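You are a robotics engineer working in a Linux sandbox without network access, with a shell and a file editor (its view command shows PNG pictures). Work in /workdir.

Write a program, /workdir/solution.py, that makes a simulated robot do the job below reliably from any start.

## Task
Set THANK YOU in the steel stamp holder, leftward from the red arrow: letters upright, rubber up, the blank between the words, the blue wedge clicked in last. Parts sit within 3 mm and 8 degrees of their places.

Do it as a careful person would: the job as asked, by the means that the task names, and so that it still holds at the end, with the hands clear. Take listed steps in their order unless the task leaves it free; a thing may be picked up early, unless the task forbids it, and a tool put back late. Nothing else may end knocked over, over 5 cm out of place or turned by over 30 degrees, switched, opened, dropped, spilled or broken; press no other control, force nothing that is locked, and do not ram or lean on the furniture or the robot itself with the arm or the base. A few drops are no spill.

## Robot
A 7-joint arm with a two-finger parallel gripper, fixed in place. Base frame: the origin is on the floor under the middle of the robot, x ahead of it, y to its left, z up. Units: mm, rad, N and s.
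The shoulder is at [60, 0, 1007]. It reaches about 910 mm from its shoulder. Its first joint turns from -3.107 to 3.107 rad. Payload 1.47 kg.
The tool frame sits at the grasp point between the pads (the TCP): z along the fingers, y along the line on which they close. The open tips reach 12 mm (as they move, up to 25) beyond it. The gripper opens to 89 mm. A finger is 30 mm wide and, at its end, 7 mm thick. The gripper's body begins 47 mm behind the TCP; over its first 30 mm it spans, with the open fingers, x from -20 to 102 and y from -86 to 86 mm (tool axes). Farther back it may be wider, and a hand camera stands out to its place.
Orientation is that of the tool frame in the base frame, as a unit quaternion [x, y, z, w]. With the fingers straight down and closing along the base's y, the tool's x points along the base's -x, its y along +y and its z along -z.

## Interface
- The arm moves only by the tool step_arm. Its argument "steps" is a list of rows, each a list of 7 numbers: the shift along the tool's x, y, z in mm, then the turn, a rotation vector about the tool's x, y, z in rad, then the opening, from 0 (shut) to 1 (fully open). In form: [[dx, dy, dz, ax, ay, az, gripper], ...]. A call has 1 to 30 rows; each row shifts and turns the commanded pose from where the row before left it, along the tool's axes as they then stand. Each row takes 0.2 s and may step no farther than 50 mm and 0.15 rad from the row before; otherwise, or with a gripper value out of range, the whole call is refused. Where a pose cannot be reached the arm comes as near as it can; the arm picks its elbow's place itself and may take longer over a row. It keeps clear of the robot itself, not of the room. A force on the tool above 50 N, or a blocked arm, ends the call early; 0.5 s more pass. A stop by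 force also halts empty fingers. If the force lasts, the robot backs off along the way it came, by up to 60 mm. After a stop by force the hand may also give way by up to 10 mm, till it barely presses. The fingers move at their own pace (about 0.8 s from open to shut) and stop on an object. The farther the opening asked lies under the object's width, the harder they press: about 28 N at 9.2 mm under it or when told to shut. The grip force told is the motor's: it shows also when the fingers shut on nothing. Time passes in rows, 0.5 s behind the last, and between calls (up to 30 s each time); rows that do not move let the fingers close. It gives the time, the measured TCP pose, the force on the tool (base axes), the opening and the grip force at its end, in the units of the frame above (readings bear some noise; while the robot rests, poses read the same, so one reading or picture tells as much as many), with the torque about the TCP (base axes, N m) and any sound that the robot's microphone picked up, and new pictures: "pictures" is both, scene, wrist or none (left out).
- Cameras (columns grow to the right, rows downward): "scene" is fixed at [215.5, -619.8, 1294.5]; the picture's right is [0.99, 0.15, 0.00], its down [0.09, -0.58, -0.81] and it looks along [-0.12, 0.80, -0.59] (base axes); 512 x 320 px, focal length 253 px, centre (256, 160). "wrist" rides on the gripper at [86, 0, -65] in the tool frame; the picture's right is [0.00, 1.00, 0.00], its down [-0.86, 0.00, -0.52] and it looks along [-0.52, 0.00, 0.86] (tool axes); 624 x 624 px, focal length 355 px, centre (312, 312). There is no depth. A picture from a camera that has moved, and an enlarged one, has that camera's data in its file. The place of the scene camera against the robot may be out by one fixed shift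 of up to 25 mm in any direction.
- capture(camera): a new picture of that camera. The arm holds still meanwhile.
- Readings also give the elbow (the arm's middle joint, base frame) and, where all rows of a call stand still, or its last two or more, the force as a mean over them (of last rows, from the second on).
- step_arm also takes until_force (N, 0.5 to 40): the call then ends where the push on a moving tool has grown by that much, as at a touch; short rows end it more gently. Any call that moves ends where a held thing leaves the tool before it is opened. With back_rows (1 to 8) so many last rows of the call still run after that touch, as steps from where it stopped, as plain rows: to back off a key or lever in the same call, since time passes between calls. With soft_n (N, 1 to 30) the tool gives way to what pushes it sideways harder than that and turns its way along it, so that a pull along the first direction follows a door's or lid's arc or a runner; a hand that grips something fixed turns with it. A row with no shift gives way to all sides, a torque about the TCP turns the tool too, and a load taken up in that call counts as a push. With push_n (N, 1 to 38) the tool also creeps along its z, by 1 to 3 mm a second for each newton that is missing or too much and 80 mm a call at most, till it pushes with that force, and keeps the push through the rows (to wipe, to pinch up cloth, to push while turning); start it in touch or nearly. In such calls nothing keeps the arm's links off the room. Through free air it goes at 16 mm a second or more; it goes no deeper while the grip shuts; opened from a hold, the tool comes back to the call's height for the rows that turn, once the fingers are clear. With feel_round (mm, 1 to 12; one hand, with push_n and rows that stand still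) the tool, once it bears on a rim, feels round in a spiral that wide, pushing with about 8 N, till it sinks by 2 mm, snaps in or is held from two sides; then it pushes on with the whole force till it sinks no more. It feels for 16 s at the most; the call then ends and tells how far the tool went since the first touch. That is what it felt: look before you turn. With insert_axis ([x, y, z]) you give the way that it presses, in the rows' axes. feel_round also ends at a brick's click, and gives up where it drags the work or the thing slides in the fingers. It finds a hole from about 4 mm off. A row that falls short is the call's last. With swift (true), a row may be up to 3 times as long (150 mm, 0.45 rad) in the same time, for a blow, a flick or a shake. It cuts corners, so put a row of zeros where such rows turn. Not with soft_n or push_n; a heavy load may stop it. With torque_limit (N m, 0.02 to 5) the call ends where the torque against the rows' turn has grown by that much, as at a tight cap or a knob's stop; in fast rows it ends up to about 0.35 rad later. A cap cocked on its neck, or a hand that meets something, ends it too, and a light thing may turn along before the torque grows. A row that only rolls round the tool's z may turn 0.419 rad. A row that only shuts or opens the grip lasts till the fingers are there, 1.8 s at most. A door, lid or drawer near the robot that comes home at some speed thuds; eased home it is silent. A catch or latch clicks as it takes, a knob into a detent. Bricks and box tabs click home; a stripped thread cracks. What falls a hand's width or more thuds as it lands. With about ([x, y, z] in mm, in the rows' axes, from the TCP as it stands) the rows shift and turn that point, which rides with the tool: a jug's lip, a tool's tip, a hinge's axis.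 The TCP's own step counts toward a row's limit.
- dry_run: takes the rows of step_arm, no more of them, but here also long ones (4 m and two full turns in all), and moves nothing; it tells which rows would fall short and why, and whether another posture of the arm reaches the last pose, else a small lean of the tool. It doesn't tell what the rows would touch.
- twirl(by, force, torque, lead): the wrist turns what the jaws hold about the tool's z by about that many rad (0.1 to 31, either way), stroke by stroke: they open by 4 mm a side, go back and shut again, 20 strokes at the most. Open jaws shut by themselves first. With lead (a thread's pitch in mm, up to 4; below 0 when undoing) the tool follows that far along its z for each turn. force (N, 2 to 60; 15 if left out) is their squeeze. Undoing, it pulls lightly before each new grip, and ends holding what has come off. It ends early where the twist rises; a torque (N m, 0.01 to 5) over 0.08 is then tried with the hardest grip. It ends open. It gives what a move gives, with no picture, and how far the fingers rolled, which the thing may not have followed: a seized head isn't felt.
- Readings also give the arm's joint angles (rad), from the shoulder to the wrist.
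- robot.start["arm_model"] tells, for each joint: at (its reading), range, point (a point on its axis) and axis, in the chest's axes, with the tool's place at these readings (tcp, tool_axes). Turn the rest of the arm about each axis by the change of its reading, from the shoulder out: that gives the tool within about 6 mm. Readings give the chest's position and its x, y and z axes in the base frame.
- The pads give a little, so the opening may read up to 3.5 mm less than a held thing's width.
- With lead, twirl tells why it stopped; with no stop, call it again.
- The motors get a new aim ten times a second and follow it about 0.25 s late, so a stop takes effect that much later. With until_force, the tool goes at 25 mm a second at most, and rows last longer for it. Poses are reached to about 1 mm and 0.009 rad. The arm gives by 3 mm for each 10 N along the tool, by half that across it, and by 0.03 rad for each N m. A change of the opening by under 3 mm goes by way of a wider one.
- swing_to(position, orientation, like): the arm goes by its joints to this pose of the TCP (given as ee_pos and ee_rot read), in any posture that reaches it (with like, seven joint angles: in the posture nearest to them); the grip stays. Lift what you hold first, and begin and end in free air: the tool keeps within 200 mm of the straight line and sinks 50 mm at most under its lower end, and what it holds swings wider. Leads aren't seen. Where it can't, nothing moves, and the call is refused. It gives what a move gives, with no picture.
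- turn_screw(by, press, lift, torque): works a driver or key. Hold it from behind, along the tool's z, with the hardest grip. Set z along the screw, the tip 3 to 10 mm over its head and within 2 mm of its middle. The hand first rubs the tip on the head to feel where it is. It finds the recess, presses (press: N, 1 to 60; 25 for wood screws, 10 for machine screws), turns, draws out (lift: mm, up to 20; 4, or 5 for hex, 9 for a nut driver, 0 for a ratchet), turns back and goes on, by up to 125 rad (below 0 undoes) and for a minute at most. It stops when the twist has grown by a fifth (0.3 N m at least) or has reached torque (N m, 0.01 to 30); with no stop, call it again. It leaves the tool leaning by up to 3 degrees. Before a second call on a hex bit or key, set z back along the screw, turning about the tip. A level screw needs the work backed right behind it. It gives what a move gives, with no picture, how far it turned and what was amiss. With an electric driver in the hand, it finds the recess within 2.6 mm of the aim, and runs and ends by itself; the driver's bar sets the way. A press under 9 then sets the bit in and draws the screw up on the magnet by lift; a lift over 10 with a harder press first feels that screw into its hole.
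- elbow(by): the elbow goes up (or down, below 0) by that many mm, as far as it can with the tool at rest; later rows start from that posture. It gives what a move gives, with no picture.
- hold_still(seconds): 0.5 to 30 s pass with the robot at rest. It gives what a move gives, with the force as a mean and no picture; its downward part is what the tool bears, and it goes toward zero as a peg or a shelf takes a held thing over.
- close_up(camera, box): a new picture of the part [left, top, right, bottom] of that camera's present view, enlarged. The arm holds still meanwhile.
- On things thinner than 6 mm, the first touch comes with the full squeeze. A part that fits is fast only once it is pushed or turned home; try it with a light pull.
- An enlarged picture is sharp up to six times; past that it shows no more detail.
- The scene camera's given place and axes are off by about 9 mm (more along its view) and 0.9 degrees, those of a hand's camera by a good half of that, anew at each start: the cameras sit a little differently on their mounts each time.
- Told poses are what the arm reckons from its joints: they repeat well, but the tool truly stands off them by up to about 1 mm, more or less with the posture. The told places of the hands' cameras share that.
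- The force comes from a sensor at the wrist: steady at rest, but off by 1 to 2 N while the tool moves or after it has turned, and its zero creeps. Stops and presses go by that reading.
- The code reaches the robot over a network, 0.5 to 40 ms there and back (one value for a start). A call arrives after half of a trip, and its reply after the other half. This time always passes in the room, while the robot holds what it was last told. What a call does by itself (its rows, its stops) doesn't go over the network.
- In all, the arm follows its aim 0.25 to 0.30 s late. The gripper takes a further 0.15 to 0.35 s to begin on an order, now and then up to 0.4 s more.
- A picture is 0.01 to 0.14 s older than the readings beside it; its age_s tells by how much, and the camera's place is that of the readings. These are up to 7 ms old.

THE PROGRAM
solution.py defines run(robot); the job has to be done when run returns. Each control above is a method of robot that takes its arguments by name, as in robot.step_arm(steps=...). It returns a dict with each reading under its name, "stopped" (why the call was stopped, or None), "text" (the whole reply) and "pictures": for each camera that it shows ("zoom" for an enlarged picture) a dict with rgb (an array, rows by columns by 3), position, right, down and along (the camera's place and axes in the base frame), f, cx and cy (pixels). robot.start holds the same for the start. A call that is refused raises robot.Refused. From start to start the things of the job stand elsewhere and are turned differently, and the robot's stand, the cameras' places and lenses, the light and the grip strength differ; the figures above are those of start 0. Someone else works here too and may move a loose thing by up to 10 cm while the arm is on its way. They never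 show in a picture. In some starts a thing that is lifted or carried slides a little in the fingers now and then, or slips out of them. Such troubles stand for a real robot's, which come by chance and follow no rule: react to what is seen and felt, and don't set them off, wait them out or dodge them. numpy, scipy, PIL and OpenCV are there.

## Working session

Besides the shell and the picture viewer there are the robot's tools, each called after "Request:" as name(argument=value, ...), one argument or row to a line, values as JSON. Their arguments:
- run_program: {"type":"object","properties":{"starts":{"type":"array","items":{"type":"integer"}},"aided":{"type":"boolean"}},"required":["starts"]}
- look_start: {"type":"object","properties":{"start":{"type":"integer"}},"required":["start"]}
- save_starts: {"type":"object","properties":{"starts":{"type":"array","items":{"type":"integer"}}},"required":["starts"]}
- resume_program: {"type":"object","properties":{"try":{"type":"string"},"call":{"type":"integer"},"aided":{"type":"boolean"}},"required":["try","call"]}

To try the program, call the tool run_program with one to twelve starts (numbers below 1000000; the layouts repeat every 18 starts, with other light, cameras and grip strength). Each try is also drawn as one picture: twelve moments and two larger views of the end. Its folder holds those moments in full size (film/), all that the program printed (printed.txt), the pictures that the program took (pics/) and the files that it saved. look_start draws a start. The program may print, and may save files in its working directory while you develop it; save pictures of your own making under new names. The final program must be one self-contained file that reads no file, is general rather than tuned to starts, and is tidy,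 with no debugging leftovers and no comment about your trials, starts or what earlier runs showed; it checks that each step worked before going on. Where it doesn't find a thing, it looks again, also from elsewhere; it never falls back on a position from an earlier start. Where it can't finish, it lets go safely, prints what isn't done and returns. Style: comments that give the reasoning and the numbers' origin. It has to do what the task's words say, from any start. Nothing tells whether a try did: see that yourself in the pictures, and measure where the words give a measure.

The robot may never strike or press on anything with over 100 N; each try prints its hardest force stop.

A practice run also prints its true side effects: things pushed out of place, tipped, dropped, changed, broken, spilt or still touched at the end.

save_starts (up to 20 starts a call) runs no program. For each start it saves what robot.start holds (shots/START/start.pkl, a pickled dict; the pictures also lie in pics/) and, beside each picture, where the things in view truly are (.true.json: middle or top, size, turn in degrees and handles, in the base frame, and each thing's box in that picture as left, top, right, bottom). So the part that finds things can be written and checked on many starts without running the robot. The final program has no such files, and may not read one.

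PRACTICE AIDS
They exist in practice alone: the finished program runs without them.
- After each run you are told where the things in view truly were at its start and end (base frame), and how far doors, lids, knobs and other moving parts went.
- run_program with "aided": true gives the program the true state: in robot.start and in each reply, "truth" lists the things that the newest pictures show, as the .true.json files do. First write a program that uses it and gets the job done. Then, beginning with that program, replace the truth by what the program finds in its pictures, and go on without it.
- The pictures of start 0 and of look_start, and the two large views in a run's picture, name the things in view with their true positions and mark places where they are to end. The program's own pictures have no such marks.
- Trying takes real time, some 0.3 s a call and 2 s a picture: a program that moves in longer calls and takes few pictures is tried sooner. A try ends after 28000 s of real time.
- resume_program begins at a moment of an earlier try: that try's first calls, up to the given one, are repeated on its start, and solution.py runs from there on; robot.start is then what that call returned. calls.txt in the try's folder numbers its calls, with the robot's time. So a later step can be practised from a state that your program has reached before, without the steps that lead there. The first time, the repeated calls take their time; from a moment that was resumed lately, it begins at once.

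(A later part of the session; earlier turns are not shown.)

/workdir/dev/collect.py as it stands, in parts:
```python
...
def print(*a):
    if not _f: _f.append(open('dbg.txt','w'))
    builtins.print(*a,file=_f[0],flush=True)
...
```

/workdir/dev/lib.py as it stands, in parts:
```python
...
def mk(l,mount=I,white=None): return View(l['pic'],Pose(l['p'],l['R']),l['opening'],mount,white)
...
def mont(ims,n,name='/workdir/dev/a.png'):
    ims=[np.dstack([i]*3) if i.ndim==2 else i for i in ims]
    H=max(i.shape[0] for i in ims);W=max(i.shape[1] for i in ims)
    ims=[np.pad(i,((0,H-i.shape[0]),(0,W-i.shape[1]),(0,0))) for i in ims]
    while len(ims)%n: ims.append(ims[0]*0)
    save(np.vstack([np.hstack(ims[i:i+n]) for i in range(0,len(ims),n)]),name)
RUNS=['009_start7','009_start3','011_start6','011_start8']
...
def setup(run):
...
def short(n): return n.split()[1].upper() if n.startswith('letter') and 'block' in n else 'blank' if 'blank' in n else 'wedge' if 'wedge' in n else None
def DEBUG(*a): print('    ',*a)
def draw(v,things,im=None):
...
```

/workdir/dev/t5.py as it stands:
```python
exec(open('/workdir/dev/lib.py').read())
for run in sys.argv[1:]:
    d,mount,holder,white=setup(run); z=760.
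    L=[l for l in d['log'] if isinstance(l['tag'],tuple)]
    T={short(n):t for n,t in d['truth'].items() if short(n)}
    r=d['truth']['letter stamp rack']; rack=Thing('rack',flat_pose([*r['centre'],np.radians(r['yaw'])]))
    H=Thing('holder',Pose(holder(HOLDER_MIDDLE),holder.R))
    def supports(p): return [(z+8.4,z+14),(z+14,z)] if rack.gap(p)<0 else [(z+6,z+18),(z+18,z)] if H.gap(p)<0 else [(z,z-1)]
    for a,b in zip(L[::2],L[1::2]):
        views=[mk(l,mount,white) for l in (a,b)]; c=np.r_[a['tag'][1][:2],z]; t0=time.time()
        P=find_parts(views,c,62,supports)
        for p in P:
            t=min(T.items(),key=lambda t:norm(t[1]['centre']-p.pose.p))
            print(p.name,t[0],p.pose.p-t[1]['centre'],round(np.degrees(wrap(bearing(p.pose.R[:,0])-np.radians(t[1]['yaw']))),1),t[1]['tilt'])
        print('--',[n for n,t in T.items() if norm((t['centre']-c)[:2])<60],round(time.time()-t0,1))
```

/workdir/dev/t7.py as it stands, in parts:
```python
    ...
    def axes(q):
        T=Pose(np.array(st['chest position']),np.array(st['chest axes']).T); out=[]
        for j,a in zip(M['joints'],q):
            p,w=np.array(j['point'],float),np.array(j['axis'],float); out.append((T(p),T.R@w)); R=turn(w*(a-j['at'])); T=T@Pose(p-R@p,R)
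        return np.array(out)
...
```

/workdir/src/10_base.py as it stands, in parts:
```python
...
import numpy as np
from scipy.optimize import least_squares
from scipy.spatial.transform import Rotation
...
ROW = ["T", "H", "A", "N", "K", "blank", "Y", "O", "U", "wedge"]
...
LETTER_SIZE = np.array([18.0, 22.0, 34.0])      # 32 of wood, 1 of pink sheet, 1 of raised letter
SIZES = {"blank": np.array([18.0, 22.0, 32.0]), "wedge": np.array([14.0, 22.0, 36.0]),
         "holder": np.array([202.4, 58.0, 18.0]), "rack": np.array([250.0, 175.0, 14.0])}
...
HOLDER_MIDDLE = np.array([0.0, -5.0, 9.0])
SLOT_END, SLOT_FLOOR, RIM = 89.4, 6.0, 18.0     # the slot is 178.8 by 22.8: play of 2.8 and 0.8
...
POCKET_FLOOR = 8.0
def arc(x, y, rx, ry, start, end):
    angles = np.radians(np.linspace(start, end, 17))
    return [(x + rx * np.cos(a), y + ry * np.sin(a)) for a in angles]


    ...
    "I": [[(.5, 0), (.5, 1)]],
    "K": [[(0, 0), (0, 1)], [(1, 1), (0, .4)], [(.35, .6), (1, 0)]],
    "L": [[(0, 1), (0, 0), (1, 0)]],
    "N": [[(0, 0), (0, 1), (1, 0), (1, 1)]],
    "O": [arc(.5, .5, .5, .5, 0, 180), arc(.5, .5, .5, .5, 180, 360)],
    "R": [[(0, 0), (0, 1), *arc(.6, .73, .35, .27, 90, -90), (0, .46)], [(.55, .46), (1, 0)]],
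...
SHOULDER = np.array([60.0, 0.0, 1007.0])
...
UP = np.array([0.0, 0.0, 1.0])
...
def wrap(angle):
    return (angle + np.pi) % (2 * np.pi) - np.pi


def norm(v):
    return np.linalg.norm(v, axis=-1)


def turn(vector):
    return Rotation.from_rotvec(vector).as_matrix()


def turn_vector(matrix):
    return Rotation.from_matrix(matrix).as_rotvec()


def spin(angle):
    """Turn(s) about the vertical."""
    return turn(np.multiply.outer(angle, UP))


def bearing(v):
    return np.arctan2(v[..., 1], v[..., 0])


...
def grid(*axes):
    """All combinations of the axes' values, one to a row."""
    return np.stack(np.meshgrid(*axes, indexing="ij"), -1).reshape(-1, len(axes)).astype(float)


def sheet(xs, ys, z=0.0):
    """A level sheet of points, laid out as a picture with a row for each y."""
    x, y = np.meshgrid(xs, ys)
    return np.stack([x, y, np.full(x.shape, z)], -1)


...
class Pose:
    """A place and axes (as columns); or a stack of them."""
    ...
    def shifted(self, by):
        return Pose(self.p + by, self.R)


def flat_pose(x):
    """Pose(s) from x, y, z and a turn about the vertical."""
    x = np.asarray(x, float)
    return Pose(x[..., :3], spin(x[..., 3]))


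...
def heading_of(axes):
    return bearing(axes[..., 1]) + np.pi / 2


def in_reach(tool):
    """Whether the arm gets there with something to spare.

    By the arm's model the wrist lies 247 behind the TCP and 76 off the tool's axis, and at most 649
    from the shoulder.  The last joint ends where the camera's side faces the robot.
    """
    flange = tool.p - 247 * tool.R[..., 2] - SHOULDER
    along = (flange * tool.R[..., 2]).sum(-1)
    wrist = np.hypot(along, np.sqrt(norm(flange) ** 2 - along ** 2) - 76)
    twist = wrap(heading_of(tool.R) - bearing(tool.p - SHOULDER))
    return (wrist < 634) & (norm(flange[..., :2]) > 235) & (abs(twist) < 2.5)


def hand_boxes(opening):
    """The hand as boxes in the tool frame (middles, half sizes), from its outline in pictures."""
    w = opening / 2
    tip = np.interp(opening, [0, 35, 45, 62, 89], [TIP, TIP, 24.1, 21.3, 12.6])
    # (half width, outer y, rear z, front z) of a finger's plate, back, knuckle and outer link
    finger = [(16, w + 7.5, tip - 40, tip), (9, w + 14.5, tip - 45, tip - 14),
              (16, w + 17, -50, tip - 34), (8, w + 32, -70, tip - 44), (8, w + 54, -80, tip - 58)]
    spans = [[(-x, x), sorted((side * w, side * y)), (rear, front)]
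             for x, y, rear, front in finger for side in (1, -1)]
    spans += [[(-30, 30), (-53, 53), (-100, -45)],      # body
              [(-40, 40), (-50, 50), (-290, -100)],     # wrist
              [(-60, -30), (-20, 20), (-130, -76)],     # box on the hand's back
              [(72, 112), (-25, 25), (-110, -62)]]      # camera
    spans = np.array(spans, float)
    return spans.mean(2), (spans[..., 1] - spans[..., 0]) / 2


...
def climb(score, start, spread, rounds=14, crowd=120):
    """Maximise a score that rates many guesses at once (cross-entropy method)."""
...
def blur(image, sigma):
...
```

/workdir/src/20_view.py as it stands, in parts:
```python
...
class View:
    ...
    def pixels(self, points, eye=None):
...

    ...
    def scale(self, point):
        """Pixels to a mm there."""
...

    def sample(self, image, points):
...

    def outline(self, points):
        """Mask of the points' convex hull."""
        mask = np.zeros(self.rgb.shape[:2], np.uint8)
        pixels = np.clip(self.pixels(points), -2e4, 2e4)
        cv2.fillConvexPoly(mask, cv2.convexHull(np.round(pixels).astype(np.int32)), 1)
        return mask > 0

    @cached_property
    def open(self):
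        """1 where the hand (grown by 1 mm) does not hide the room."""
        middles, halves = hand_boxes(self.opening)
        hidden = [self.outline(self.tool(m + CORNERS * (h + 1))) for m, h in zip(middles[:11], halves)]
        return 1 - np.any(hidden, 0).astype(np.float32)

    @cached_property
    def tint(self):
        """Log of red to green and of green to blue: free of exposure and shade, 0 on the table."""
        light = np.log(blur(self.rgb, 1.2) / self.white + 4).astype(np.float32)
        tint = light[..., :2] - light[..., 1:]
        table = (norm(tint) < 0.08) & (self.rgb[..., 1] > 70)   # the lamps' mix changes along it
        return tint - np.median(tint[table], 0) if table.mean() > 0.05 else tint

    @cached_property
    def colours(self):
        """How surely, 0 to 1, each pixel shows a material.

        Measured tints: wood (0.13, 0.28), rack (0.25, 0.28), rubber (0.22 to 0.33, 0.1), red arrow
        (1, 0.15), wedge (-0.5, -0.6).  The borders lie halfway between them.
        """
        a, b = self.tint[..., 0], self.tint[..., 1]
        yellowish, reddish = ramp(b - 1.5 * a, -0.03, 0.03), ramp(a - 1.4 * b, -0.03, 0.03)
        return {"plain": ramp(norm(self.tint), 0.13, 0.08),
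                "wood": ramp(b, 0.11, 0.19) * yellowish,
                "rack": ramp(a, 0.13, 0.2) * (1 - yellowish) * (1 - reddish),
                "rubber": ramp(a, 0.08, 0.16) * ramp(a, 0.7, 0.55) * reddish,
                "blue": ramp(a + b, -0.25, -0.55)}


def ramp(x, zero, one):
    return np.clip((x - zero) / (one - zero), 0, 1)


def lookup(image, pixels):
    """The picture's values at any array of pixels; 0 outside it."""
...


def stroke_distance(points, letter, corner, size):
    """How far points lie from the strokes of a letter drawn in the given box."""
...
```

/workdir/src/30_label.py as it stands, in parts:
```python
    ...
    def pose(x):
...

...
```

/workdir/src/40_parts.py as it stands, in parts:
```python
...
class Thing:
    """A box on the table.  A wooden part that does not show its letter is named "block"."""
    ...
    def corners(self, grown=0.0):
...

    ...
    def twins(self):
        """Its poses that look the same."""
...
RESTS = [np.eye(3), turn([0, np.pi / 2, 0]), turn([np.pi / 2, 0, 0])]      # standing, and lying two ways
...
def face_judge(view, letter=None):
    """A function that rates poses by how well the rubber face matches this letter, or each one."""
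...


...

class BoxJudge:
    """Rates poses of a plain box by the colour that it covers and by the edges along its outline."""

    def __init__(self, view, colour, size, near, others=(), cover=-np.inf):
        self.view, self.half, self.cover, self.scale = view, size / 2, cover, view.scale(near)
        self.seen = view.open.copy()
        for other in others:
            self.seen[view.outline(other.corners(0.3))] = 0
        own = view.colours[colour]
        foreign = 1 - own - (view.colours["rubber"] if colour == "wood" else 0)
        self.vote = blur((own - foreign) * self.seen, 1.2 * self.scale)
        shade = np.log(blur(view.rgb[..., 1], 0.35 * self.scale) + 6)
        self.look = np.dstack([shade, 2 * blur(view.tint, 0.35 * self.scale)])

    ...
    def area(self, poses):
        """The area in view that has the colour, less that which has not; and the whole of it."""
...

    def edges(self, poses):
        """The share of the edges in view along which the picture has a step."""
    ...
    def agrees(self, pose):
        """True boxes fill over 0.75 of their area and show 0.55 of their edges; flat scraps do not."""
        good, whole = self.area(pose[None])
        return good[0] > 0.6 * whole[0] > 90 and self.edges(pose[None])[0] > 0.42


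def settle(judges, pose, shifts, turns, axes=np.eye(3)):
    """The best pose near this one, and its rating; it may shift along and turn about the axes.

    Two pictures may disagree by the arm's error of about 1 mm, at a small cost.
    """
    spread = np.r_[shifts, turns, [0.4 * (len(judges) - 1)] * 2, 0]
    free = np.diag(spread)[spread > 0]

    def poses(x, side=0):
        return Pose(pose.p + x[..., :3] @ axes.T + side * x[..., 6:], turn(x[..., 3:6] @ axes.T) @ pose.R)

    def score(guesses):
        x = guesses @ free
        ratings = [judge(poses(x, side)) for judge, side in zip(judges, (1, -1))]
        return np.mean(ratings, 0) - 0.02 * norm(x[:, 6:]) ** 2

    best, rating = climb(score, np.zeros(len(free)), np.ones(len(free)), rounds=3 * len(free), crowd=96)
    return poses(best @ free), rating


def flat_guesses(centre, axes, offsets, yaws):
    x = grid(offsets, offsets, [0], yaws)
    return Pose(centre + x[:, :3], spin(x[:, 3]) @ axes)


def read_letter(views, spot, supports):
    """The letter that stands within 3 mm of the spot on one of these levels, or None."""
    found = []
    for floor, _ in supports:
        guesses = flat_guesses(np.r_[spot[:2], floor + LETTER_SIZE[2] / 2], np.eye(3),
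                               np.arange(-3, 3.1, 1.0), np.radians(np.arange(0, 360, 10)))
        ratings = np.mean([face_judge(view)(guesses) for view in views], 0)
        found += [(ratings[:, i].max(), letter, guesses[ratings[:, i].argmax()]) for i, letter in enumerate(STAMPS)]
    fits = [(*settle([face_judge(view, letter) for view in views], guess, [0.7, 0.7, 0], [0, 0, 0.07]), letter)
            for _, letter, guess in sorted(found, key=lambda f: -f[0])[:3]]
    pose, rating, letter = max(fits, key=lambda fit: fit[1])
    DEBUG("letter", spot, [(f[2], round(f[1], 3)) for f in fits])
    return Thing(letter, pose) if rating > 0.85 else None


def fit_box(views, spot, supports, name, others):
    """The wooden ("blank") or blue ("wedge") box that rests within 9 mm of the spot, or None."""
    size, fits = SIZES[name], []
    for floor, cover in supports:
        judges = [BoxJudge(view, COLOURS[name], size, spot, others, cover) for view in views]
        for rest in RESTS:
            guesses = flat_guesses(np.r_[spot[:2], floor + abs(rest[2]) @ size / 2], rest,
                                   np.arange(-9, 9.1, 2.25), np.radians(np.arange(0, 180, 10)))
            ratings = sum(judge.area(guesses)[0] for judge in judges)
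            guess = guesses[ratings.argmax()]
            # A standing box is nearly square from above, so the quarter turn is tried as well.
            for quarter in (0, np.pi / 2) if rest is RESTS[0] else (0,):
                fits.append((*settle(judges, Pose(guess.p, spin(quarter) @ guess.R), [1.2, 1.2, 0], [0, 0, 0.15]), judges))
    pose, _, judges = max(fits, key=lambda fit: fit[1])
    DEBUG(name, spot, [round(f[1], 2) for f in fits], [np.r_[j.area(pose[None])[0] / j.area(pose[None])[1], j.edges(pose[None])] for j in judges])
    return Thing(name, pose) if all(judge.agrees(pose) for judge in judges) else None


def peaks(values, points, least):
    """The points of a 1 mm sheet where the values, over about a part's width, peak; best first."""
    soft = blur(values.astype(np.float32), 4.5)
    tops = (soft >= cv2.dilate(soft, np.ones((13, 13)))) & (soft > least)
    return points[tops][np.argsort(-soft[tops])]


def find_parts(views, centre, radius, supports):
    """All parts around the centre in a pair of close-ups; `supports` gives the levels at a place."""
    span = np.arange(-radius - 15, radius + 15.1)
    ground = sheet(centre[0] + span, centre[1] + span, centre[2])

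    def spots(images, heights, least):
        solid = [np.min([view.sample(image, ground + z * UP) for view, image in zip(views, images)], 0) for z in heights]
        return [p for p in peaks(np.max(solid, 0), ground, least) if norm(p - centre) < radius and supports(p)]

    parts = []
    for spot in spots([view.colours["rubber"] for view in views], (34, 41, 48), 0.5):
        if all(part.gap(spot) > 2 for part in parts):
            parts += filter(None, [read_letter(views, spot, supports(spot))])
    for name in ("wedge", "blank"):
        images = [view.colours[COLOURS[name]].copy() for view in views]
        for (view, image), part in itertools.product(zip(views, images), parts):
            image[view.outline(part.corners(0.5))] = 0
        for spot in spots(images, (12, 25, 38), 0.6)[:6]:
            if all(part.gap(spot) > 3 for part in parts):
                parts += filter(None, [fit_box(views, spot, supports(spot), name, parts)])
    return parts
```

```bash
cd /workdir && sed -i "s/for j,a in zip(M\['joints'\],q):/for j,a in zip([{k:M[k][i] for k in ('at','point','axis')} for i in range(7)],q):/; /if run==RUNS\[0\]/d" dev/t7.py && python3 dev/t7.py
```

```text
009_start7 [ 0.06 -1.4  -0.08] -45.05 [-1.45 -1.08  2.7 ] [-3.04 -2.37  0.06] [-0. -0. -0. -0.  0. -0.  0.] 0.048 0.23
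009_start7 [ 0.88 -0.67  0.3 ] -45.06 [-1.78 -1.12  3.38] [-2.37 -1.31 -0.53] [-0.12 -0.99  0.05 -1.92  0.77 -0.   -0.02] 0.045 0.1
009_start7 [ 1.11 -0.95  0.33] -45.08 [-1.78 -1.13  3.36] [-2.48 -1.28 -0.71] [-0.85 -1.04  0.05 -1.92  0.77  0.09 -0.21] 0.046 0.09
009_start3 [-1.49 -0.27 -0.34] -45.09 [ 0.23  0.74 -1.24] [-2.68  1.13 -5.97] [-0.  0.  0. -0.  0.  0. -0.] 0.041 0.13
009_start3 [-0.91 -0.54 -0.33] -45.09 [ 0.    1.16 -1.24] [-1.33  2.3  -7.62] [-0.03  1.23 -1.31 -1.57  0.51  0.54 -0.14] 0.034 0.1
009_start3 [-0.89 -0.78 -0.43] -45.12 [ 0.09  1.15 -1.32] [-1.44  1.77 -6.86] [-0.14  1.35 -1.59 -1.34  0.45  0.57 -0.76] 0.035 0.09
011_start6 [ 0.01  0.18 -2.65] -45.49 [-1.99  6.05 15.23] [5.09 3.44 4.63] [-0. -0. -0.  0. -0.  0. -0.] 0.067 0.45
011_start6 [ 2.88 -1.42 -0.94] -45.4 [-1.8   6.09 15.38] [ 5.58  4.91 -1.25] [-0.15 -1.57 -4.6  -3.21 -0.21  2.21 -0.15] 0.054 0.21
011_start6 [ 3.76 -1.87 -1.41] -45.45 [-1.72  6.1  15.48] [ 5.79  4.55 -1.18] [-0.87  0.1  -5.65 -4.52  0.21  2.04 -1.57] 0.058 0.18
011_start8 [ 0.4  -0.04 -0.69] -45.15 [ 2.6  -1.5  -5.82] [-9.49 -2.93 11.88] [-0. -0. -0.  0.  0.  0.  0.] 0.038 0.15
011_start8 [ 0.66 -0.01 -0.33] -45.13 [ 2.54 -1.42 -5.92] [-9.3  -2.4  10.54] [-0.01  0.51 -0.49 -1.35  0.59  0.89  0.18] 0.037 0.13
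011_start8 [ 0.95 -0.3  -0.72] -45.13 [ 2.36 -1.44 -5.93] [-9.47 -1.37  8.83] [-0.11  1.67 -1.31 -1.78  1.01  0.65  0.94] 0.039 0.11
```

```bash
cd /workdir && python3 - <<'EOF'
s=open('src/20_view.py').read()
s=s.replace('ramp(a + b, -0.25, -0.55)','ramp(a + b, -0.12, -0.26)').replace("(1, 0.15), wedge (-0.5, -0.6).  The borders lie halfway between them.","(1, 0.15), wedge (-0.5, -0.6) or a quarter of that where its gloss mirrors the table.")
open('src/20_view.py','w').write(s)
s=open('src/40_parts.py').read()
a=s.index('def settle('); b=s.index('def flat_guesses')
s=s[:a]+'''def settle(judge, pose, shifts, turns, axes=np.eye(3)):
    """The best pose near this one, and its rating; it may shift along and turn about the axes."""
    spread = np.r_[shifts, turns]
    free = np.diag(spread)[spread > 0]

    def poses(guesses):
        x = guesses @ free
        return Pose(pose.p + x[..., :3] @ axes.T, turn(x[..., 3:] @ axes.T) @ pose.R)

    # The slight pull toward the start only decides where the picture does not.
    best, rating = climb(lambda guesses: judge(poses(guesses)) - 0.001 * norm(guesses) ** 2,
                         np.zeros(len(free)), np.ones(len(free)), rounds=3 * len(free), crowd=28 * len(free))
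    return poses(best), rating


def settle_pair(judges, pose, reach, lean=0.0):
    """Settle in each of two pictures.  They agree to about 1 mm; at a wrong level by 3 or more."""
    (a, first), (b, second) = (settle(judge, pose, [reach, reach, 10 * lean], [lean, lean, reach / 10])
                               for judge in judges)
    twist = turn_vector(b.R @ a.R.T)
    discord = norm(a.p - b.p) ** 2 + norm(10 * twist) ** 2
    return Pose((a.p + b.p) / 2, turn(twist / 2) @ a.R), (first + second) / 2 - 0.006 * discord


'''+s[b:]
s=s.replace("settle([face_judge(view, letter) for view in views], guess, [0.7, 0.7, 0], [0, 0, 0.07])","settle_pair([face_judge(view, letter) for view in views], guess, 1.2)")
s=s.replace("settle(judges, Pose(guess.p, spin(quarter) @ guess.R), [1.2, 1.2, 0], [0, 0, 0.15])","settle_pair(judges, Pose(guess.p, spin(quarter) @ guess.R), 1.6)")
open('src/40_parts.py','w').write(s)
EOF
sed -i 's/z=760\./z=holder.p[2]/' dev/t5.py; sed -i "s/def DEBUG(\*a): print('    ',\*a)/np.set_printoptions(legacy='1.25')\ndef DEBUG(*a): print('    ',*a)/" dev/lib.py; python3 dev/t5.py 011_start6 009_start7 009_start3 | cut -c1-150
```

```text
     letter [691.   -16.   757.46] [('U', 0.976), ('T', 0.694), ('O', 0.631)]
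     letter [658.    13.   757.46] [('Y', 0.979), ('A', 0.816), ('T', 0.708)]
U U [ 0.05 -0.2  -2.54] -1.1 0
Y Y [ 0.31 -0.04 -2.54] -1.0 0
-- ['Y', 'U'] 0.4
     letter [776.    57.   757.46] [('K', 0.95), ('Y', 0.728), ('A', 0.677)]
     letter [803.    91.   757.46] [('N', 0.952), ('A', 0.701), ('Y', 0.698)]
K K [ 0.33 -1.12 -2.54] -1.5 0
N N [ 0.31 -1.23 -2.54] -0.8 0
-- ['N', 'K'] 0.4
     blank [580.    84.   757.46] [1.49, 1.1, 0.98, 0.97] [array([0.78, 0.37]), array([0.8 , 0.47])]
     blank [532.    62.   757.46] [-0.36, -0.8, 0.73, 0.21] [array([-0.03,  0.26]), array([0.52, 0.18])]
     blank [553.    39.   757.46] [0.13, -2.15, 0.27, -0.61] [array([-0.01,  0.08]), array([0.71, 0.11])]
-- ['blank'] 0.8
     letter [803.    94.   757.46] [('A', 0.671), ('N', 0.901), ('K', 0.57)]
     wedge [817.   129.   757.46] [0.76, 0.85, 2.08, 1.33] [array([0.92, 0.52]), array([0.94, 0.59])]
N N [-0.04  0.78 -2.54] -0.6 0
wedge wedge [ 0.83  0.89 -2.54] 102.9 90
-- ['N', 'wedge'] 0.5
     letter [668.   268.   757.46] [('L', 0.948), ('L', 0.749), ('F', 0.625)]
L L [ 0.84 -0.57 -2.14] -0.7 0
-- ['L'] 0.3
     letter [498.   298.   757.46] [('A', 0.96), ('Y', 0.815), ('T', 0.626)]
     letter [469.   250.   757.46] [('T', 0.967), ('L', 0.801), ('Y', 0.701)]
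     letter [472.   196.   757.46] [('H', 0.96), ('N', 0.78), ('Y', 0.672)]
A A [ 1.02 -0.83 -2.54] -0.8 0
T T [ 0.79 -0.33 -2.54] -1.1 0
H H [ 0.01 -0.79 -2.54] 179.4 0
-- ['T', 'H', 'A'] 0.6
     letter [408.   330.   757.46] [('O', 0.945), ('U', 0.566), ('T', 0.407)]
O O [ 0.99 -0.56 -2.54] 179.3 0
-- ['O'] 0.2
     letter [590.   -56.   759.92] [('K', 0.973), ('T', 0.737), ('F', 0.703)]
     letter [650.   -70.   759.92] [('Y', 0.988), ('A', 0.825), ('T', 0.727)]
K K [-0.02 -0.82 -0.08] -0.9 0
Y Y [ 0.47 -1.12 -0.08] -0.3 0
-- ['K', 'Y'] 0.4
     wedge [720.   -40.   759.92] [1.43, -4.27, 0.89, 0.34] [array([0.78, 0.71]), array([0.73, 0.72])]
wedge wedge [ 0.26 -0.16 -0.08] 0.2 0
-- ['wedge'] 0.3
     letter [735.    41.   759.92] [('U', 0.979), ('O', 0.633), ('T', 0.753)]
U U [ 0.53 -0.79 -0.08] 0.0 0
-- ['U'] 0.2
     letter [535.   -11.   759.92] [('O', 0.967), ('U', 0.642), ('L', 0.432)]
     letter [472.    69.   759.92] [('A', 0.973), ('Y', 0.83), ('T', 0.622)]
     letter [544.    76.   759.92] [('N', 0.97), ('H', 0.803), ('A', 0.625)]
     blank [504.    36.   759.92] [1.53, 1.04, 0.81, 0.85] [array([0.81, 0.58]), array([0.8 , 0.65])]
O O [ 0.55 -1.41 -0.08] -179.8 0
A A [ 0.67 -0.22 -0.08] -0.5 0
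N N [ 0.41 -1.35  0.32] 0.4 0
blank blank [ 0.36 -0.96 -0.08] 179.7 0
-- ['A', 'N', 'blank', 'O'] 0.8
     letter [597.   197.   759.92] [('L', 0.988), ('L', 0.887), ('E', 0.613)]
L L [ 0.13 -1.12  0.32] -0.1 0
-- ['L'] 0.3
     blank [530.   278.   759.92] [1.38, 1.3, 1.89, 1.51] [array([0.88, 0.73]), array([0.84, 0.71])]
blank H [ 1.31 -1.92 -0.08] 0.1 90
-- ['H'] 0.3
     letter [432.   238.   759.92] [('T', 0.984), ('Y', 0.728), ('L', 0.834)]
T T [ 0.45 -0.74 -0.08] -0.2 0
-- ['T'] 0.2
     letter [651.   -6.  759.6] [('T', 0.985), ('Y', 0.732), ('A', 0.626)]
T T [-0.14  0.11 -0.4 ] 0.3 0
-- ['T'] 0.2
     letter [829.   38.  759.6] [('O', 0.973), ('U', 0.65), ('T', 0.332)]
     letter [763.   44.  759.6] [('K', 0.972), ('Y', 0.7), ('F', 0.674)]
     blank [806.   81.  759.6] [1.52, 1.01, 1.18, 1.23] [array([0.86, 0.66]), array([0.87, 0.65])]
O O [ 0.22  0.48 -0.4 ] -179.4 0
K K [-0.05  0.78 -0.4 ] -0.7 0
blank blank [-0.71  0.22 -0.4 ] -0.1 0
-- ['K', 'blank', 'O'] 0.6
     wedge [689.   87.  759.6] [1.55, 1.43, 0.99, 0.95, 1.37, 1.12, 0.77, 0.96] [array([0.89, 0.8 ]), array([0.84, 0.85])]
wedge wedge [-0.2   0.06 -0.  ] 180.0 0
-- ['wedge'] 0.5
     letter [549.   53.  759.6] [('A', 0.978), ('Y', 0.831), ('T', 0.612)]
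     blank [527.   79.  759.6] [1.23, 1.15, 1.89, 1.57] [array([0.83, 0.73]), array([0.88, 0.73])]
A A [-0.1   0.16 -0.4 ] -0.1 0
blank H [ 0.26  1.43 -0.4 ] -66.5 90
-- ['H', 'A'] 0.5
     letter [510.  180.  759.6] [('F', 0.931), ('E', 0.682), ('F', 0.806)]
     letter [479.  129.  759.6] [('N', 0.974), ('H', 0.813), ('A', 0.754)]
     blank [526.   79.  759.6] [1.34, 1.21, 1.97, 1.68] [array([0.87, 0.71]), array([0.88, 0.68])]
F F [-0.86 -0.27 -0.  ] 0.1 0
N N [-0.84  0.75 -0.4 ] 179.8 0
blank H [ 0.05  1.74 -0.4 ] -66.2 90
-- ['N'] 0.6
     letter [632.  234.  759.6] [('L', 0.988), ('L', 0.889), ('F', 0.612)]
L L [-0.35  0.69 -0.  ] 0.1 0
-- ['L'] 0.3
     letter [468.  279.  759.6] [('Y', 0.988), ('A', 0.823), ('T', 0.729)]
Y Y [-1.16  0.73 -0.4 ] -0.5 0
-- ['Y'] 0.3
     letter [400.  319.  759.6] [('U', 0.986), ('O', 0.652), ('L', 0.59)]
U U [-0.71  0.11 -0.4 ] -0.0 0
-- ['U'] 0.2
```

```bash
cd /workdir && cat > dev/t8.py <<'EOF'
exec(open('/workdir/dev/lib.py').read())
def DEBUG(*a): pass
G={}
pts=sheet(np.arange(-9,9.01,.1),np.arange(11,-11.01,-.1),16.5)
for run in RUNS:
    d,mount,holder,white=setup(run); z=holder.p[2]
    T={short(n):t for n,t in d['truth'].items() if short(n)}
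    for l in d['log']:
        if not isinstance(l['tag'],tuple): continue
        v=mk(l,mount,white)
        for n,t in T.items():
            if len(n)>1 or t['tilt']: continue
            p=flat_pose([*t['centre'],np.radians(t['yaw'])]).shifted((z-760)*UP); px=v.pixels(p([0,0,17]))
            if px.min()<60 or px.max()>560: continue
            p,r=settle(face_judge(v,n),p,[1,1,0],[0,0,.02]); im=v.sample(v.rgb[...,0],p(pts))
            if r>.85: G.setdefault(n,[]).append(im/im.mean())
ims=[]
for n,g in G.items():
    im=np.dstack([np.mean(g,0)*150]*3); dd=stroke_distance(pts[...,:2],n,(5.2,-7.2),(-10.4,14.4)); im[abs(dd-1.4)<.05]=[255,0,0]; ims.append(im)
mont(ims,6)
EOF
python3 dev/t8.py
```

```text
(no output)
```

View /workdir/dev/a.png

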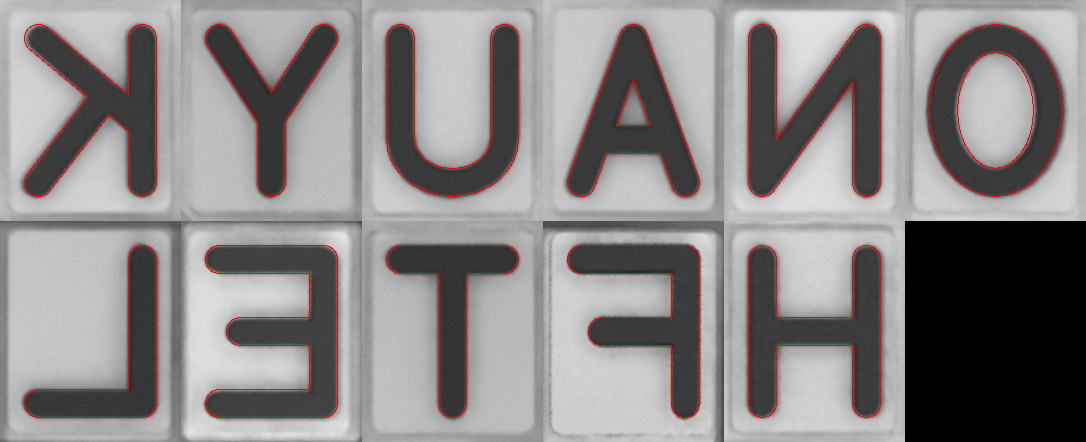

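```bash
cd /workdir && python3 - <<'EOF'
s=open('src/10_base.py').read()
s=s.replace("[(1, 1), (0, .4)], [(.35, .6), (1, 0)]","[(.95, 1), (0, .39)], [(.35, .6), (1, 0)]")
s=s.replace("[arc(.5, .5, .5, .5, 0, 180), arc(.5, .5, .5, .5, 180, 360)]","[arc(.5, .5, .52, .5, 0, 180), arc(.5, .5, .52, .5, 180, 360)]")
s=s.replace('''def hand_boxes(opening):
    """The hand as boxes in the tool frame (middles, half sizes), from its outline in pictures."""
    w = opening / 2
''','''def hand_boxes(opening, stroke=0.0):
    """The hand as boxes in the tool frame (middles, half sizes), from its outline in pictures.

    The boxes take in the room that each finger sweeps as it shuts by the stroke.
    """
    w = opening / 2
''').replace("sorted((side * w, side * y))","sorted((side * (w - stroke), side * y))")
s=s.replace('''    twist = wrap(heading_of(tool.R) - bearing(tool.p - SHOULDER))
    return (wrist < 634) & (norm(flange[..., :2]) > 235) & (abs(twist) < 2.5)''','''    return (wrist < 634) & (norm(flange[..., :2]) > 235) & (abs(twist_of(tool)) < 2.5)''')
s=s.replace('''def in_reach(tool):''','''def twist_of(tool):
    """How far the camera's side is turned from facing away from the robot."""
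    return wrap(heading_of(tool.R) - bearing(tool.p - SHOULDER))


def lean_of(tool):
    return np.arccos(np.clip(-tool.R[..., 2, 2], -1, 1))


def in_reach(tool):''')
open('src/10_base.py','w').write(s)

s=open('src/40_parts.py').read()
s=s.replace("2 * blur(view.tint","3 * blur(view.tint").replace("> 0.42","> 0.36").replace("show 0.55 of","show 0.45 of")
a=s.index('def fit_box('); b=s.index('def peaks')
s=s[:a]+'''def fit_box(views, spot, supports, name, others):
    """The wooden ("blank") or blue ("wedge") box within 9 mm of the spot, or None."""
    size, fits = SIZES[name], []
    for floor, cover in supports:
        judges = [BoxJudge(view, name, spot, others, cover) for view in views]
        for rest in RESTS:
            guesses = flat_guesses(np.r_[spot[:2], floor + abs(rest[2]) @ size / 2], rest,
                                   np.arange(-9, 9.1, 2.25), np.radians(np.arange(0, 180, 10)))
            guess = guesses[sum(judge.area(guesses)[0] for judge in judges).argmax()]
            # A standing box is nearly square from above, so the quarter turn is tried as well.
            for quarter in (0, np.pi / 2) if rest is RESTS[0] else (0,):
                fits.append((*settle_pair(judges, Pose(guess.p, spin(quarter) @ guess.R), 1.6), judges))
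    fits.sort(key=lambda fit: -fit[1])
    pose, rating, judges = fits[0]

    def both(poses):
        return (judges[0](poses) + judges[1](poses)) / 2

    # A fallen box may lean on something; that is believed only if it fits clearly better.
    leaning, lean_rating = max((settle(both, fit[0], [2.5, 2.5, 4], [0.2] * 3) for fit in fits[:3]),
                               key=lambda fit: fit[1])
    DEBUG(name, spot, [round(f[1], 2) for f in fits], round(lean_rating, 2), leaning.R[2], leaning.p - pose.p, [np.r_[j.area(pose[None])[0] / j.area(pose[None])[1], j.edges(pose[None])] for j in judges])
    if lean_rating > rating + 0.12 and (abs(leaning.R[2]).max() < 0.99 or leaning.p[2] > pose.p[2] + 5):
        pose = leaning
    return Thing(name, pose) if all(judge.agrees(pose) for judge in judges) else None


def sort_out_wood(views, box, others):
    """Tell the standing blank from a block that is down; the block's z is turned to its rubber."""
    pose = box.pose
    if abs(pose.R[2, 2]) < 0.8:
        def rubber_at(end):
            strip = pose(grid(np.linspace(-8, 8, 9), np.linspace(-10, 10, 11), [end * 16.5, end * 17.5]))
            strip = strip[strip[:, 2] > strip[:, 2].max() - 5]
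            return sum(view.sample(view.tint[..., 0] - 0.45 * view.tint[..., 1], strip)
                       @ view.sample(unhidden(view, others), strip) for view in views)

        DEBUG("ends", rubber_at(1), rubber_at(-1))
        return Thing("block", pose if rubber_at(1) > rubber_at(-1) else Pose(pose.p, pose.R * [1, -1, -1]))
    # On its head a letter block differs from the blank by the black print on its sides.
    upward = Pose(pose.p, pose.R * ([1, 1, 1] if pose.R[2, 2] > 0 else [1, -1, -1]))
    for view, side in itertools.product(views, (1, -1)):
        points = upward(grid(np.linspace(-7, 7, 29), [11 * side], np.linspace(-6, 7, 14)))
        ray = view.eye.p - points[0]
        if side * upward.R[:, 1] @ ray > 0.15 * norm(ray) and view.sample(unhidden(view, others), points).min() > 0.9:
            shade = view.sample(blur(view.rgb[..., 0], 1.0), points).reshape(29, 14)
            darkness = np.percentile(shade / np.minimum(shade[:2].mean(0), shade[-2:].mean(0)), 10)
            DEBUG("print", darkness)
            if darkness < 0.7:
                return Thing("block", Pose(upward.p, upward.R * [1, -1, -1]))
    return Thing("blank", upward)


'''+s[b:]
s=s.replace('''    def __init__(self, view, colour, size, near, others=(), cover=-np.inf):
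        self.view, self.half, self.cover, self.scale = view, size / 2, cover, view.scale(near)
        self.seen = view.open.copy()
        for other in others:
            self.seen[view.outline(other.corners(0.3))] = 0
        own = view.colours[colour]
        foreign = 1 - own - (view.colours["rubber"] if colour == "wood" else 0)
''','''    def __init__(self, view, name, near, others=(), cover=-np.inf):
        """A letter is judged by its wood alone.  What lies below `cover` is sunk out of sight."""
        self.view, self.cover, self.scale = view, cover, view.scale(near)
        self.half = SIZES["wedge" if name == "wedge" else "blank"] / 2
        self.seen = unhidden(view, others)
        own = view.colours["blue" if name == "wedge" else "wood"]
        foreign = 1 - own - (0 if name == "wedge" else view.colours["rubber"])
''')
s=s.replace('''class BoxJudge:''','''def unhidden(view, others):
    """1 where neither the hand nor one of these parts shows."""
    seen = view.open.copy()
    for other in others:
        seen[view.outline(other.corners(0.3))] = 0
    return seen


class BoxJudge:''')
a=s.index('def peaks'); 
s=s[:a]+'''def peaks(values, points, least):
    """The points of a sheet where the values, taken over about a part's width, peak; best first."""
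    step = norm(points[0, 1] - points[0, 0])
    soft = blur(values.astype(np.float32), 4.5 / step)
    tops = (soft >= cv2.dilate(soft, disc(7 / step))) & (soft > least)
    return points[tops][np.argsort(-soft[tops])]


def disc(radius):
    return cv2.getStructuringElement(cv2.MORPH_ELLIPSE, (2 * round(radius) + 1,) * 2)


def find_parts(views, centre, radius, supports):
    """All parts around the centre in a pair of close-ups; `supports` gives the levels at a place."""
    span = np.arange(-radius - 15, radius + 15.1)
    ground = sheet(centre[0] + span, centre[1] + span, centre[2])
    parts = []

    def spots(colour, heights, least):
        """Places, not yet explained, where both pictures show the colour at one of these heights."""
        images = [view.colours[colour] * unhidden(view, parts) for view in views]
        solid = [np.min([view.sample(image, ground + z * UP) for view, image in zip(views, images)], 0)
                 for z in heights]
        near = [p for p in peaks(np.max(solid, 0), ground, least) if norm(p - centre) < radius and supports(p)]
        return (p for p in near[:12] if all(part.gap(p) > 2 for part in parts))

    for spot in spots("rubber", (34, 41, 48), 0.5):
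        parts += filter(None, [read_letter(views, spot, supports(spot))])
    for spot in spots("blue", (12, 25, 38), 0.55):
        parts += filter(None, [fit_box(views, spot, supports(spot), "wedge", parts)])
    for spot in spots("wood", (12, 25, 38), 0.6):
        box = fit_box(views, spot, supports(spot), "blank", parts)
        if box:
            parts.append(sort_out_wood(views, box, parts))
    return parts


'''
s=s.replace('''def settle_pair(judges, pose, reach, lean=0.0):''','''def settle_pair(judges, pose, reach):''').replace('''(settle(judge, pose, [reach, reach, 10 * lean], [lean, lean, reach / 10])
                               for judge in judges)''','''(settle(judge, pose, [reach, reach, 0], [0, 0, reach / 10]) for judge in judges)''')
open('src/40_parts.py','w').write(s)
EOF
cat > src/45_table.py <<'EOF'
# ---------------------------------------------------------------------------------- the table
class Table:
    """What is known of the table: a map made from wide pictures, and the things found on it."""
    STEP = 2.0

    def __init__(self, views, holder):
        self.holder, self.z, self.parts = holder, holder.p[2], []
        span = np.arange(-720, 721, self.STEP)
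        self.ground = sheet(holder.p[0] + span, holder.p[1] + span, self.z)

        def layers(images, height):
            """The images laid on the map at this height; nan where unseen or seen flatter than 40 degrees."""
            points = self.ground + height * UP
            for view, image in zip(views, images):
                value, seen = np.moveaxis(view.sample(np.dstack([image, view.open]).astype(np.float32), points), -1, 0)
                steep = norm(points - view.eye.p) < 1.55 * (view.eye.p[2] - self.z)
                yield np.where(steep & (seen > 0.99), value, np.nan)

        def agreed(images, height):
            return np.nan_to_num(np.fmin.reduce(list(layers(images, height))))

        self.rack = self.find_rack(agreed([view.colours["rack"] for view in views], SIZES["rack"][2]))

        # The floor has the blocks' colour, so the table is what the plain colour surrounds.
        plain = np.fmax.reduce(list(layers([view.colours["plain"] for view in views], 0))) > 0.5
        top = cv2.morphologyEx(plain.astype(np.uint8), cv2.MORPH_OPEN, disc(12 / self.STEP))
        if self.rack:
            top[self.rack.gap(self.ground) < 5] = 1
        self.top = binary_fill_holes(cv2.morphologyEx(top, cv2.MORPH_CLOSE, disc(50 / self.STEP)))

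        bare = agreed([view.colours["plain"] * view.smooth for view in views], 0) > 0.5
        self.room = self.STEP * cv2.distanceTransform(bare.astype(np.uint8), cv2.DIST_L2, 5)

        stuff = [sum(view.colours[colour] for colour in ("wood", "rubber", "blue")) for view in views]
        solid = np.max([agreed(stuff, height) for height in (12, 26, 40)], 0)
        self.spots = [p for p in peaks(solid * self.top, self.ground, 0.35) if norm((p - SHOULDER)[:2]) < 900]

    def find_rack(self, brown):
        half = SIZES["rack"] / 2
        vote = blur(brown.astype(np.float32), 1.5)
        inside = grid(np.linspace(-0.9, 0.9, 12), np.linspace(-0.9, 0.9, 9), [0]) * half
        border = np.vstack([grid(np.linspace(-1, 1, 30), [-1, 1], [0]), grid([-1, 1], np.linspace(-1, 1, 20), [0])])

        def share(x, points):
            poses = flat_pose(np.insert(x, 2, self.z, -1))
            return lookup(vote, (poses(points) - self.ground[0, 0])[..., :2] / self.STEP).mean(-1)

        def score(x):
            return 2 * share(x, inside) + share(x, border * (half - 3)) - share(x, border * (half + 3))

        middle = self.ground.reshape(-1, 3)[blur(vote, 50 / self.STEP).argmax()]
        guesses = grid(*(m + np.arange(-32, 33, 8) for m in middle[:2]), np.radians(np.arange(0, 180, 4)))
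        x, rating = climb(score, guesses[score(guesses).argmax()], [5, 5, 0.04])
        DEBUG("rack", x, rating)
        return Thing("rack", flat_pose(np.insert(x, 2, self.z + half[2]))) if rating > 1.3 else None

    @property
    def fixtures(self):
        holder = Thing("holder", Pose(self.holder(HOLDER_MIDDLE), self.holder.R))
        return [holder, self.rack] if self.rack else [holder]

    def supports(self, point):
        """The levels (of a part's foot, of what hides the foot) that are possible at this place."""
        levels, gaps = [], [fixture.gap(point) for fixture in self.fixtures]
        for fixture, gap, floor in zip(self.fixtures, gaps, (SLOT_FLOOR, POCKET_FLOOR)):
            if gap < 0:
                levels += [(floor, fixture.size[2]), (fixture.size[2], 0)]
        column, row = np.round((point - self.ground[0, 0])[:2] / self.STEP).astype(int).clip(0, len(self.top) - 1)
        if min(gaps) > -5 and self.top[row, column]:
            levels.append((0, -5))
        return [(self.z + floor, self.z + cover) for floor, cover in levels]

    def free_patches(self, things):
        """Up to three bare places for a part, clear of these things, where the arm turns most freely."""
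        points, room = self.ground[::10, ::10].reshape(-1, 3), self.room[::10, ::10].ravel()
        room = np.min([room, *(thing.gap(points) for thing in things)], 0)
        out = norm((points - SHOULDER)[:, :2])
        merit = np.minimum(room, 100) - 0.3 * abs(out - 500) - 0.1 * norm(points - self.holder.p)
        merit[(room < 35) | (out < 330) | (out > 670)] = -np.inf
        patches = []
        while len(patches) < 3 and merit.max() > -np.inf:
            patches.append(points[merit.argmax()])
            merit[norm(points - patches[-1]) < 70] = -np.inf
        return patches

    def place(self, name):
        """A part at its place: the row is packed against the arrow's end, the wedge against the other."""
        size = SIZES.get(name, LETTER_SIZE)
        x = size[0] / 2 - SLOT_END if name == "wedge" else SLOT_END - size[0] * (ROW.index(name) + 0.5)
        return Thing(name, Pose(self.holder([x, 0, SLOT_FLOOR + size[2] / 2]), self.holder.R))

    def part(self, name):
        """The part of that name; of several, the nearest to its place."""
        place = self.place(name).pose.p if name in ROW else self.holder.p
        return min((part for part in self.parts if part.name == name),
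                   key=lambda part: norm(part.pose.p - place), default=None)

    def is_set(self, name):
        """Whether the part was last seen within the task's 3 mm and 8 degrees of its place."""
        part, place = self.part(name), self.place(name).pose
        return bool(part) and norm(part.pose.p - place.p) < 3 and any(
            norm(turn_vector(place.R.T @ pose.R)) < np.radians(8) for pose in part.twins())


EOF
python3 - <<'EOF'
s=open('/workdir/src/10_base.py').read()
s=s.replace("from scipy.optimize","from scipy.ndimage import binary_fill_holes\nfrom scipy.optimize")
open('/workdir/src/10_base.py','w').write(s)
s=open('/workdir/src/20_view.py').read()
s=s.replace('''

def ramp(x''','''
    @cached_property
    def smooth(self):
        """True away from lines and edges; grain and soft shadows stay under the limit."""
        light = np.log(self.rgb.mean(-1) + 6)
        return abs(blur(light, 1.0) - blur(light, 2.5)) < 0.035


def ramp(x''')
open('/workdir/src/20_view.py','w').write(s)
EOF
cat >> dev/lib.py <<'EOF'
def tablemap(t,views):
    im=np.zeros(t.ground.shape,np.float32); best=np.full(im.shape[:2],1e9)
    for v in views:
        dist=np.where(v.sample(v.open,t.ground)>.99,norm(t.ground-v.eye.p),1e9); m=dist<best; im[m]=v.sample(v.rgb,t.ground)[m]; best=np.minimum(best,dist)
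    im[~t.top]*=.35; im[t.room>0,1]+=20; im[t.room>35,1]+=40; im=np.ascontiguousarray(im.clip(0,255).astype(np.uint8))
    px=lambda p:tuple(np.round((p-t.ground[0,0])[:2]/t.STEP).astype(int).tolist())
    for p in t.spots: cv2.circle(im,px(p),9,(255,255,0))
    for p in t.free_patches(t.fixtures+t.parts): cv2.circle(im,px(p),5,(0,0,255),-1)
    for f in t.fixtures+t.parts: cv2.polylines(im,[cv2.convexHull(np.array([px(c) for c in f.corners()]))],True,(0,255,255))
    return im[::-1]
EOF
cat > dev/t9.py <<'EOF'
exec(open('/workdir/dev/lib.py').read())
ims=[]
for run in RUNS:
    d,mount,holder,white=setup(run)
    V=[mk(l,mount,white) for l in d['log'] if l['tag']=='wide']; t0=time.time()
    t=Table(V,holder); print(time.time()-t0,d['truth']['letter stamp rack']['centre'],len(t.spots)); ims.append(tablemap(t,V)[100:,100:])
mont(ims,2)
EOF
python3 dev/t9.py
```

```text
     rack [586.97 119.18   2.35] 2.1877265
1.3219196796417236 [587.0, 120.0, 767.0] 90
     rack [621.87 155.18   2.36] 2.3528905
1.2279818058013916 [622.0, 156.0, 767.0] 68
     rack [657.99 188.91   2.35] 2.4454765
1.2124507427215576 [658.0, 191.0, 767.0] 61
     rack [658.39 120.29   2.35] 2.2549238
1.1850035190582275 [658.0, 120.0, 767.0] 91
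```

View /workdir/dev/a.png

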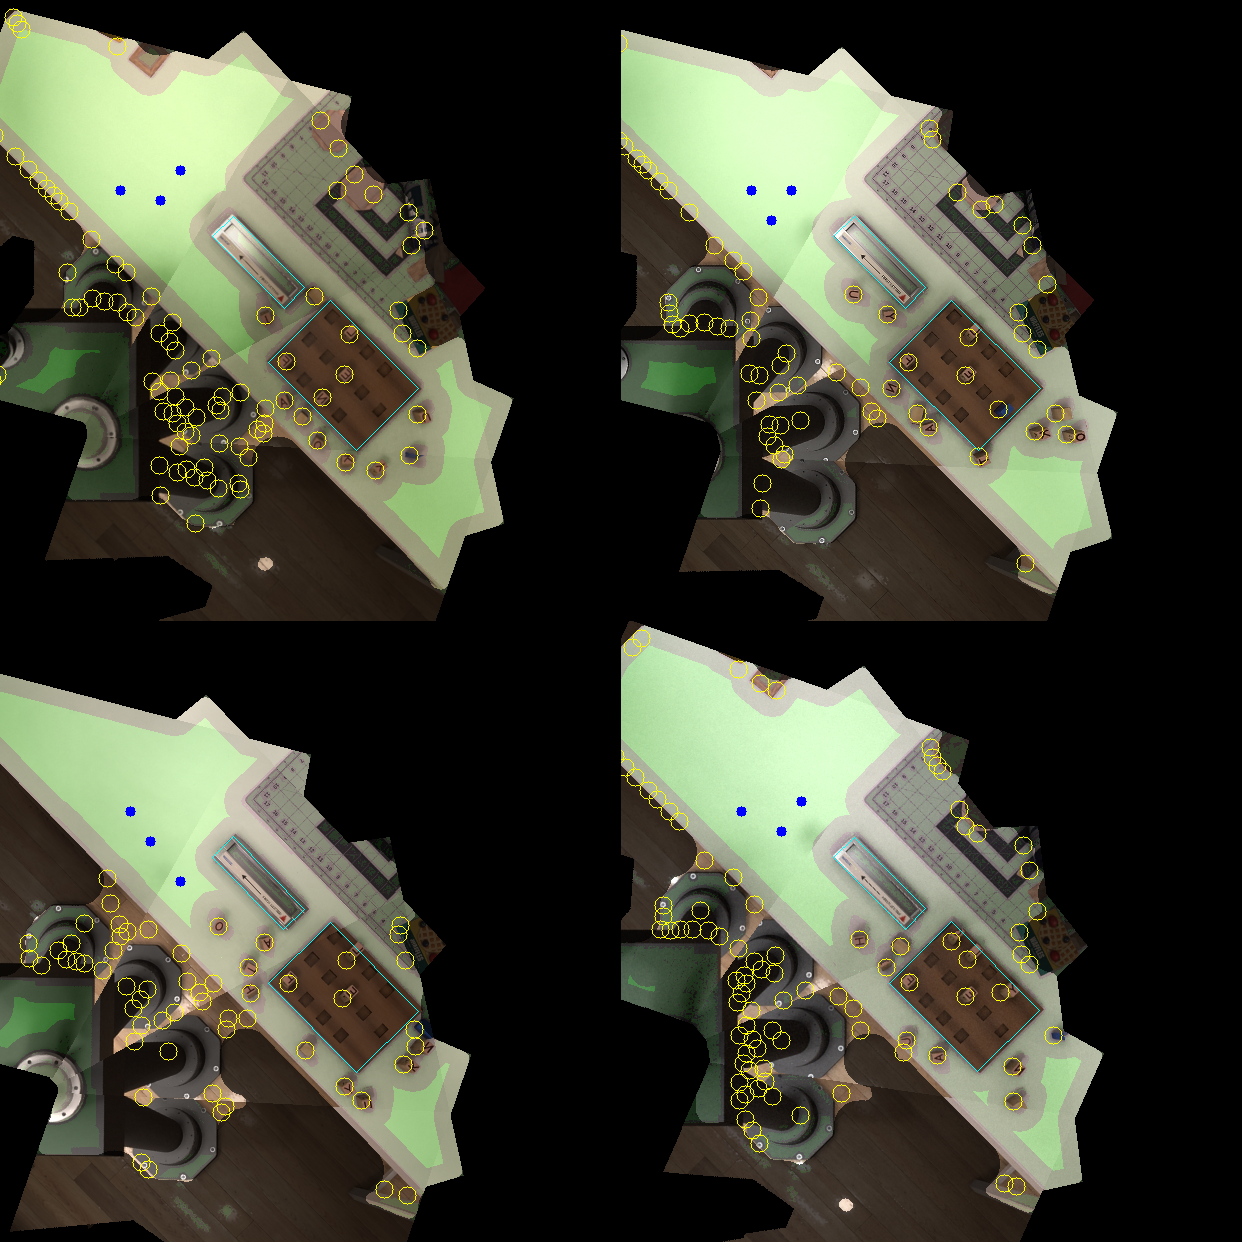

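```bash
cd /workdir && python3 - <<'EOF'
s=open('src/45_table.py').read()
a=s.index('        def layers('); b=s.index('    def find_rack')
s=s[:a]+'''        def agreed(images, height):
            """The least that the images show at this height, where they look down by 40 degrees or more."""
            points, layers = self.ground + height * UP, []
            for view, image in zip(views, images):
                values = view.sample(np.dstack([image, view.open]).astype(np.float32), points)
                steep = norm(points - view.eye.p) < 1.55 * (view.eye.p[2] - self.z)
                layers.append(np.where(steep & (values[..., 1] > 0.99), values[..., 0], np.nan))
            return np.nan_to_num(np.fmin.reduce(layers))

        self.rack = self.find_rack(agreed([view.colours["rack"] for view in views], SIZES["rack"][2]))
        bare = agreed([view.colours["plain"] * view.smooth for view in views], 0) > 0.5
        self.room = self.STEP * cv2.distanceTransform(bare.astype(np.uint8), cv2.DIST_L2, 5)
        images = [self.small_things(view) for view in views]
        solid = np.max([agreed(images, height) for height in (12, 26, 40)], 0)
        self.spots = [p for p in peaks(solid, self.ground, 0.35) if 220 < norm((p - SHOULDER)[:2]) < 900]

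    def small_things(self, view):
        """Where the picture has a part's colour; the floor and cardboard have it too, but are wider."""
        coloured = view.colours["plain"] * view.open < 0.5
        if self.rack:
            coloured &= ~view.outline(self.rack.corners(3))
        scale = view.f / (view.eye.p[2] - self.z)
        wide = cv2.dilate(cv2.erode(cv2.medianBlur(coloured.astype(np.uint8), 7), disc(35 * scale)), disc(39 * scale))
        return sum(view.colours[colour] for colour in ("wood", "rubber", "blue")) * (1 - wide * view.open)

'''+s[b:]
s=s.replace('''        column, row = np.round((point - self.ground[0, 0])[:2] / self.STEP).astype(int).clip(0, len(self.top) - 1)
        if min(gaps) > -5 and self.top[row, column]:''','''        if min(gaps) > -5:''')
open('src/45_table.py','w').write(s)
s=open('/workdir/src/10_base.py').read()
s=s.replace("from scipy.ndimage import binary_fill_holes\n","")
open('/workdir/src/10_base.py','w').write(s)
EOF
sed -i 's/im\[~t.top\]\*=.35; //' dev/lib.py; python3 dev/t9.py
```

```text
     rack [586.97 119.18   2.35] 2.1877265
1.5055530071258545 [587.0, 120.0, 767.0] 36
     rack [621.87 155.18   2.36] 2.3528905
1.1796574592590332 [622.0, 156.0, 767.0] 33
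     rack [657.99 188.91   2.35] 2.4454765
1.1180150508880615 [658.0, 191.0, 767.0] 22
     rack [658.39 120.29   2.35] 2.2549238
1.1136548519134521 [658.0, 120.0, 767.0] 53
```

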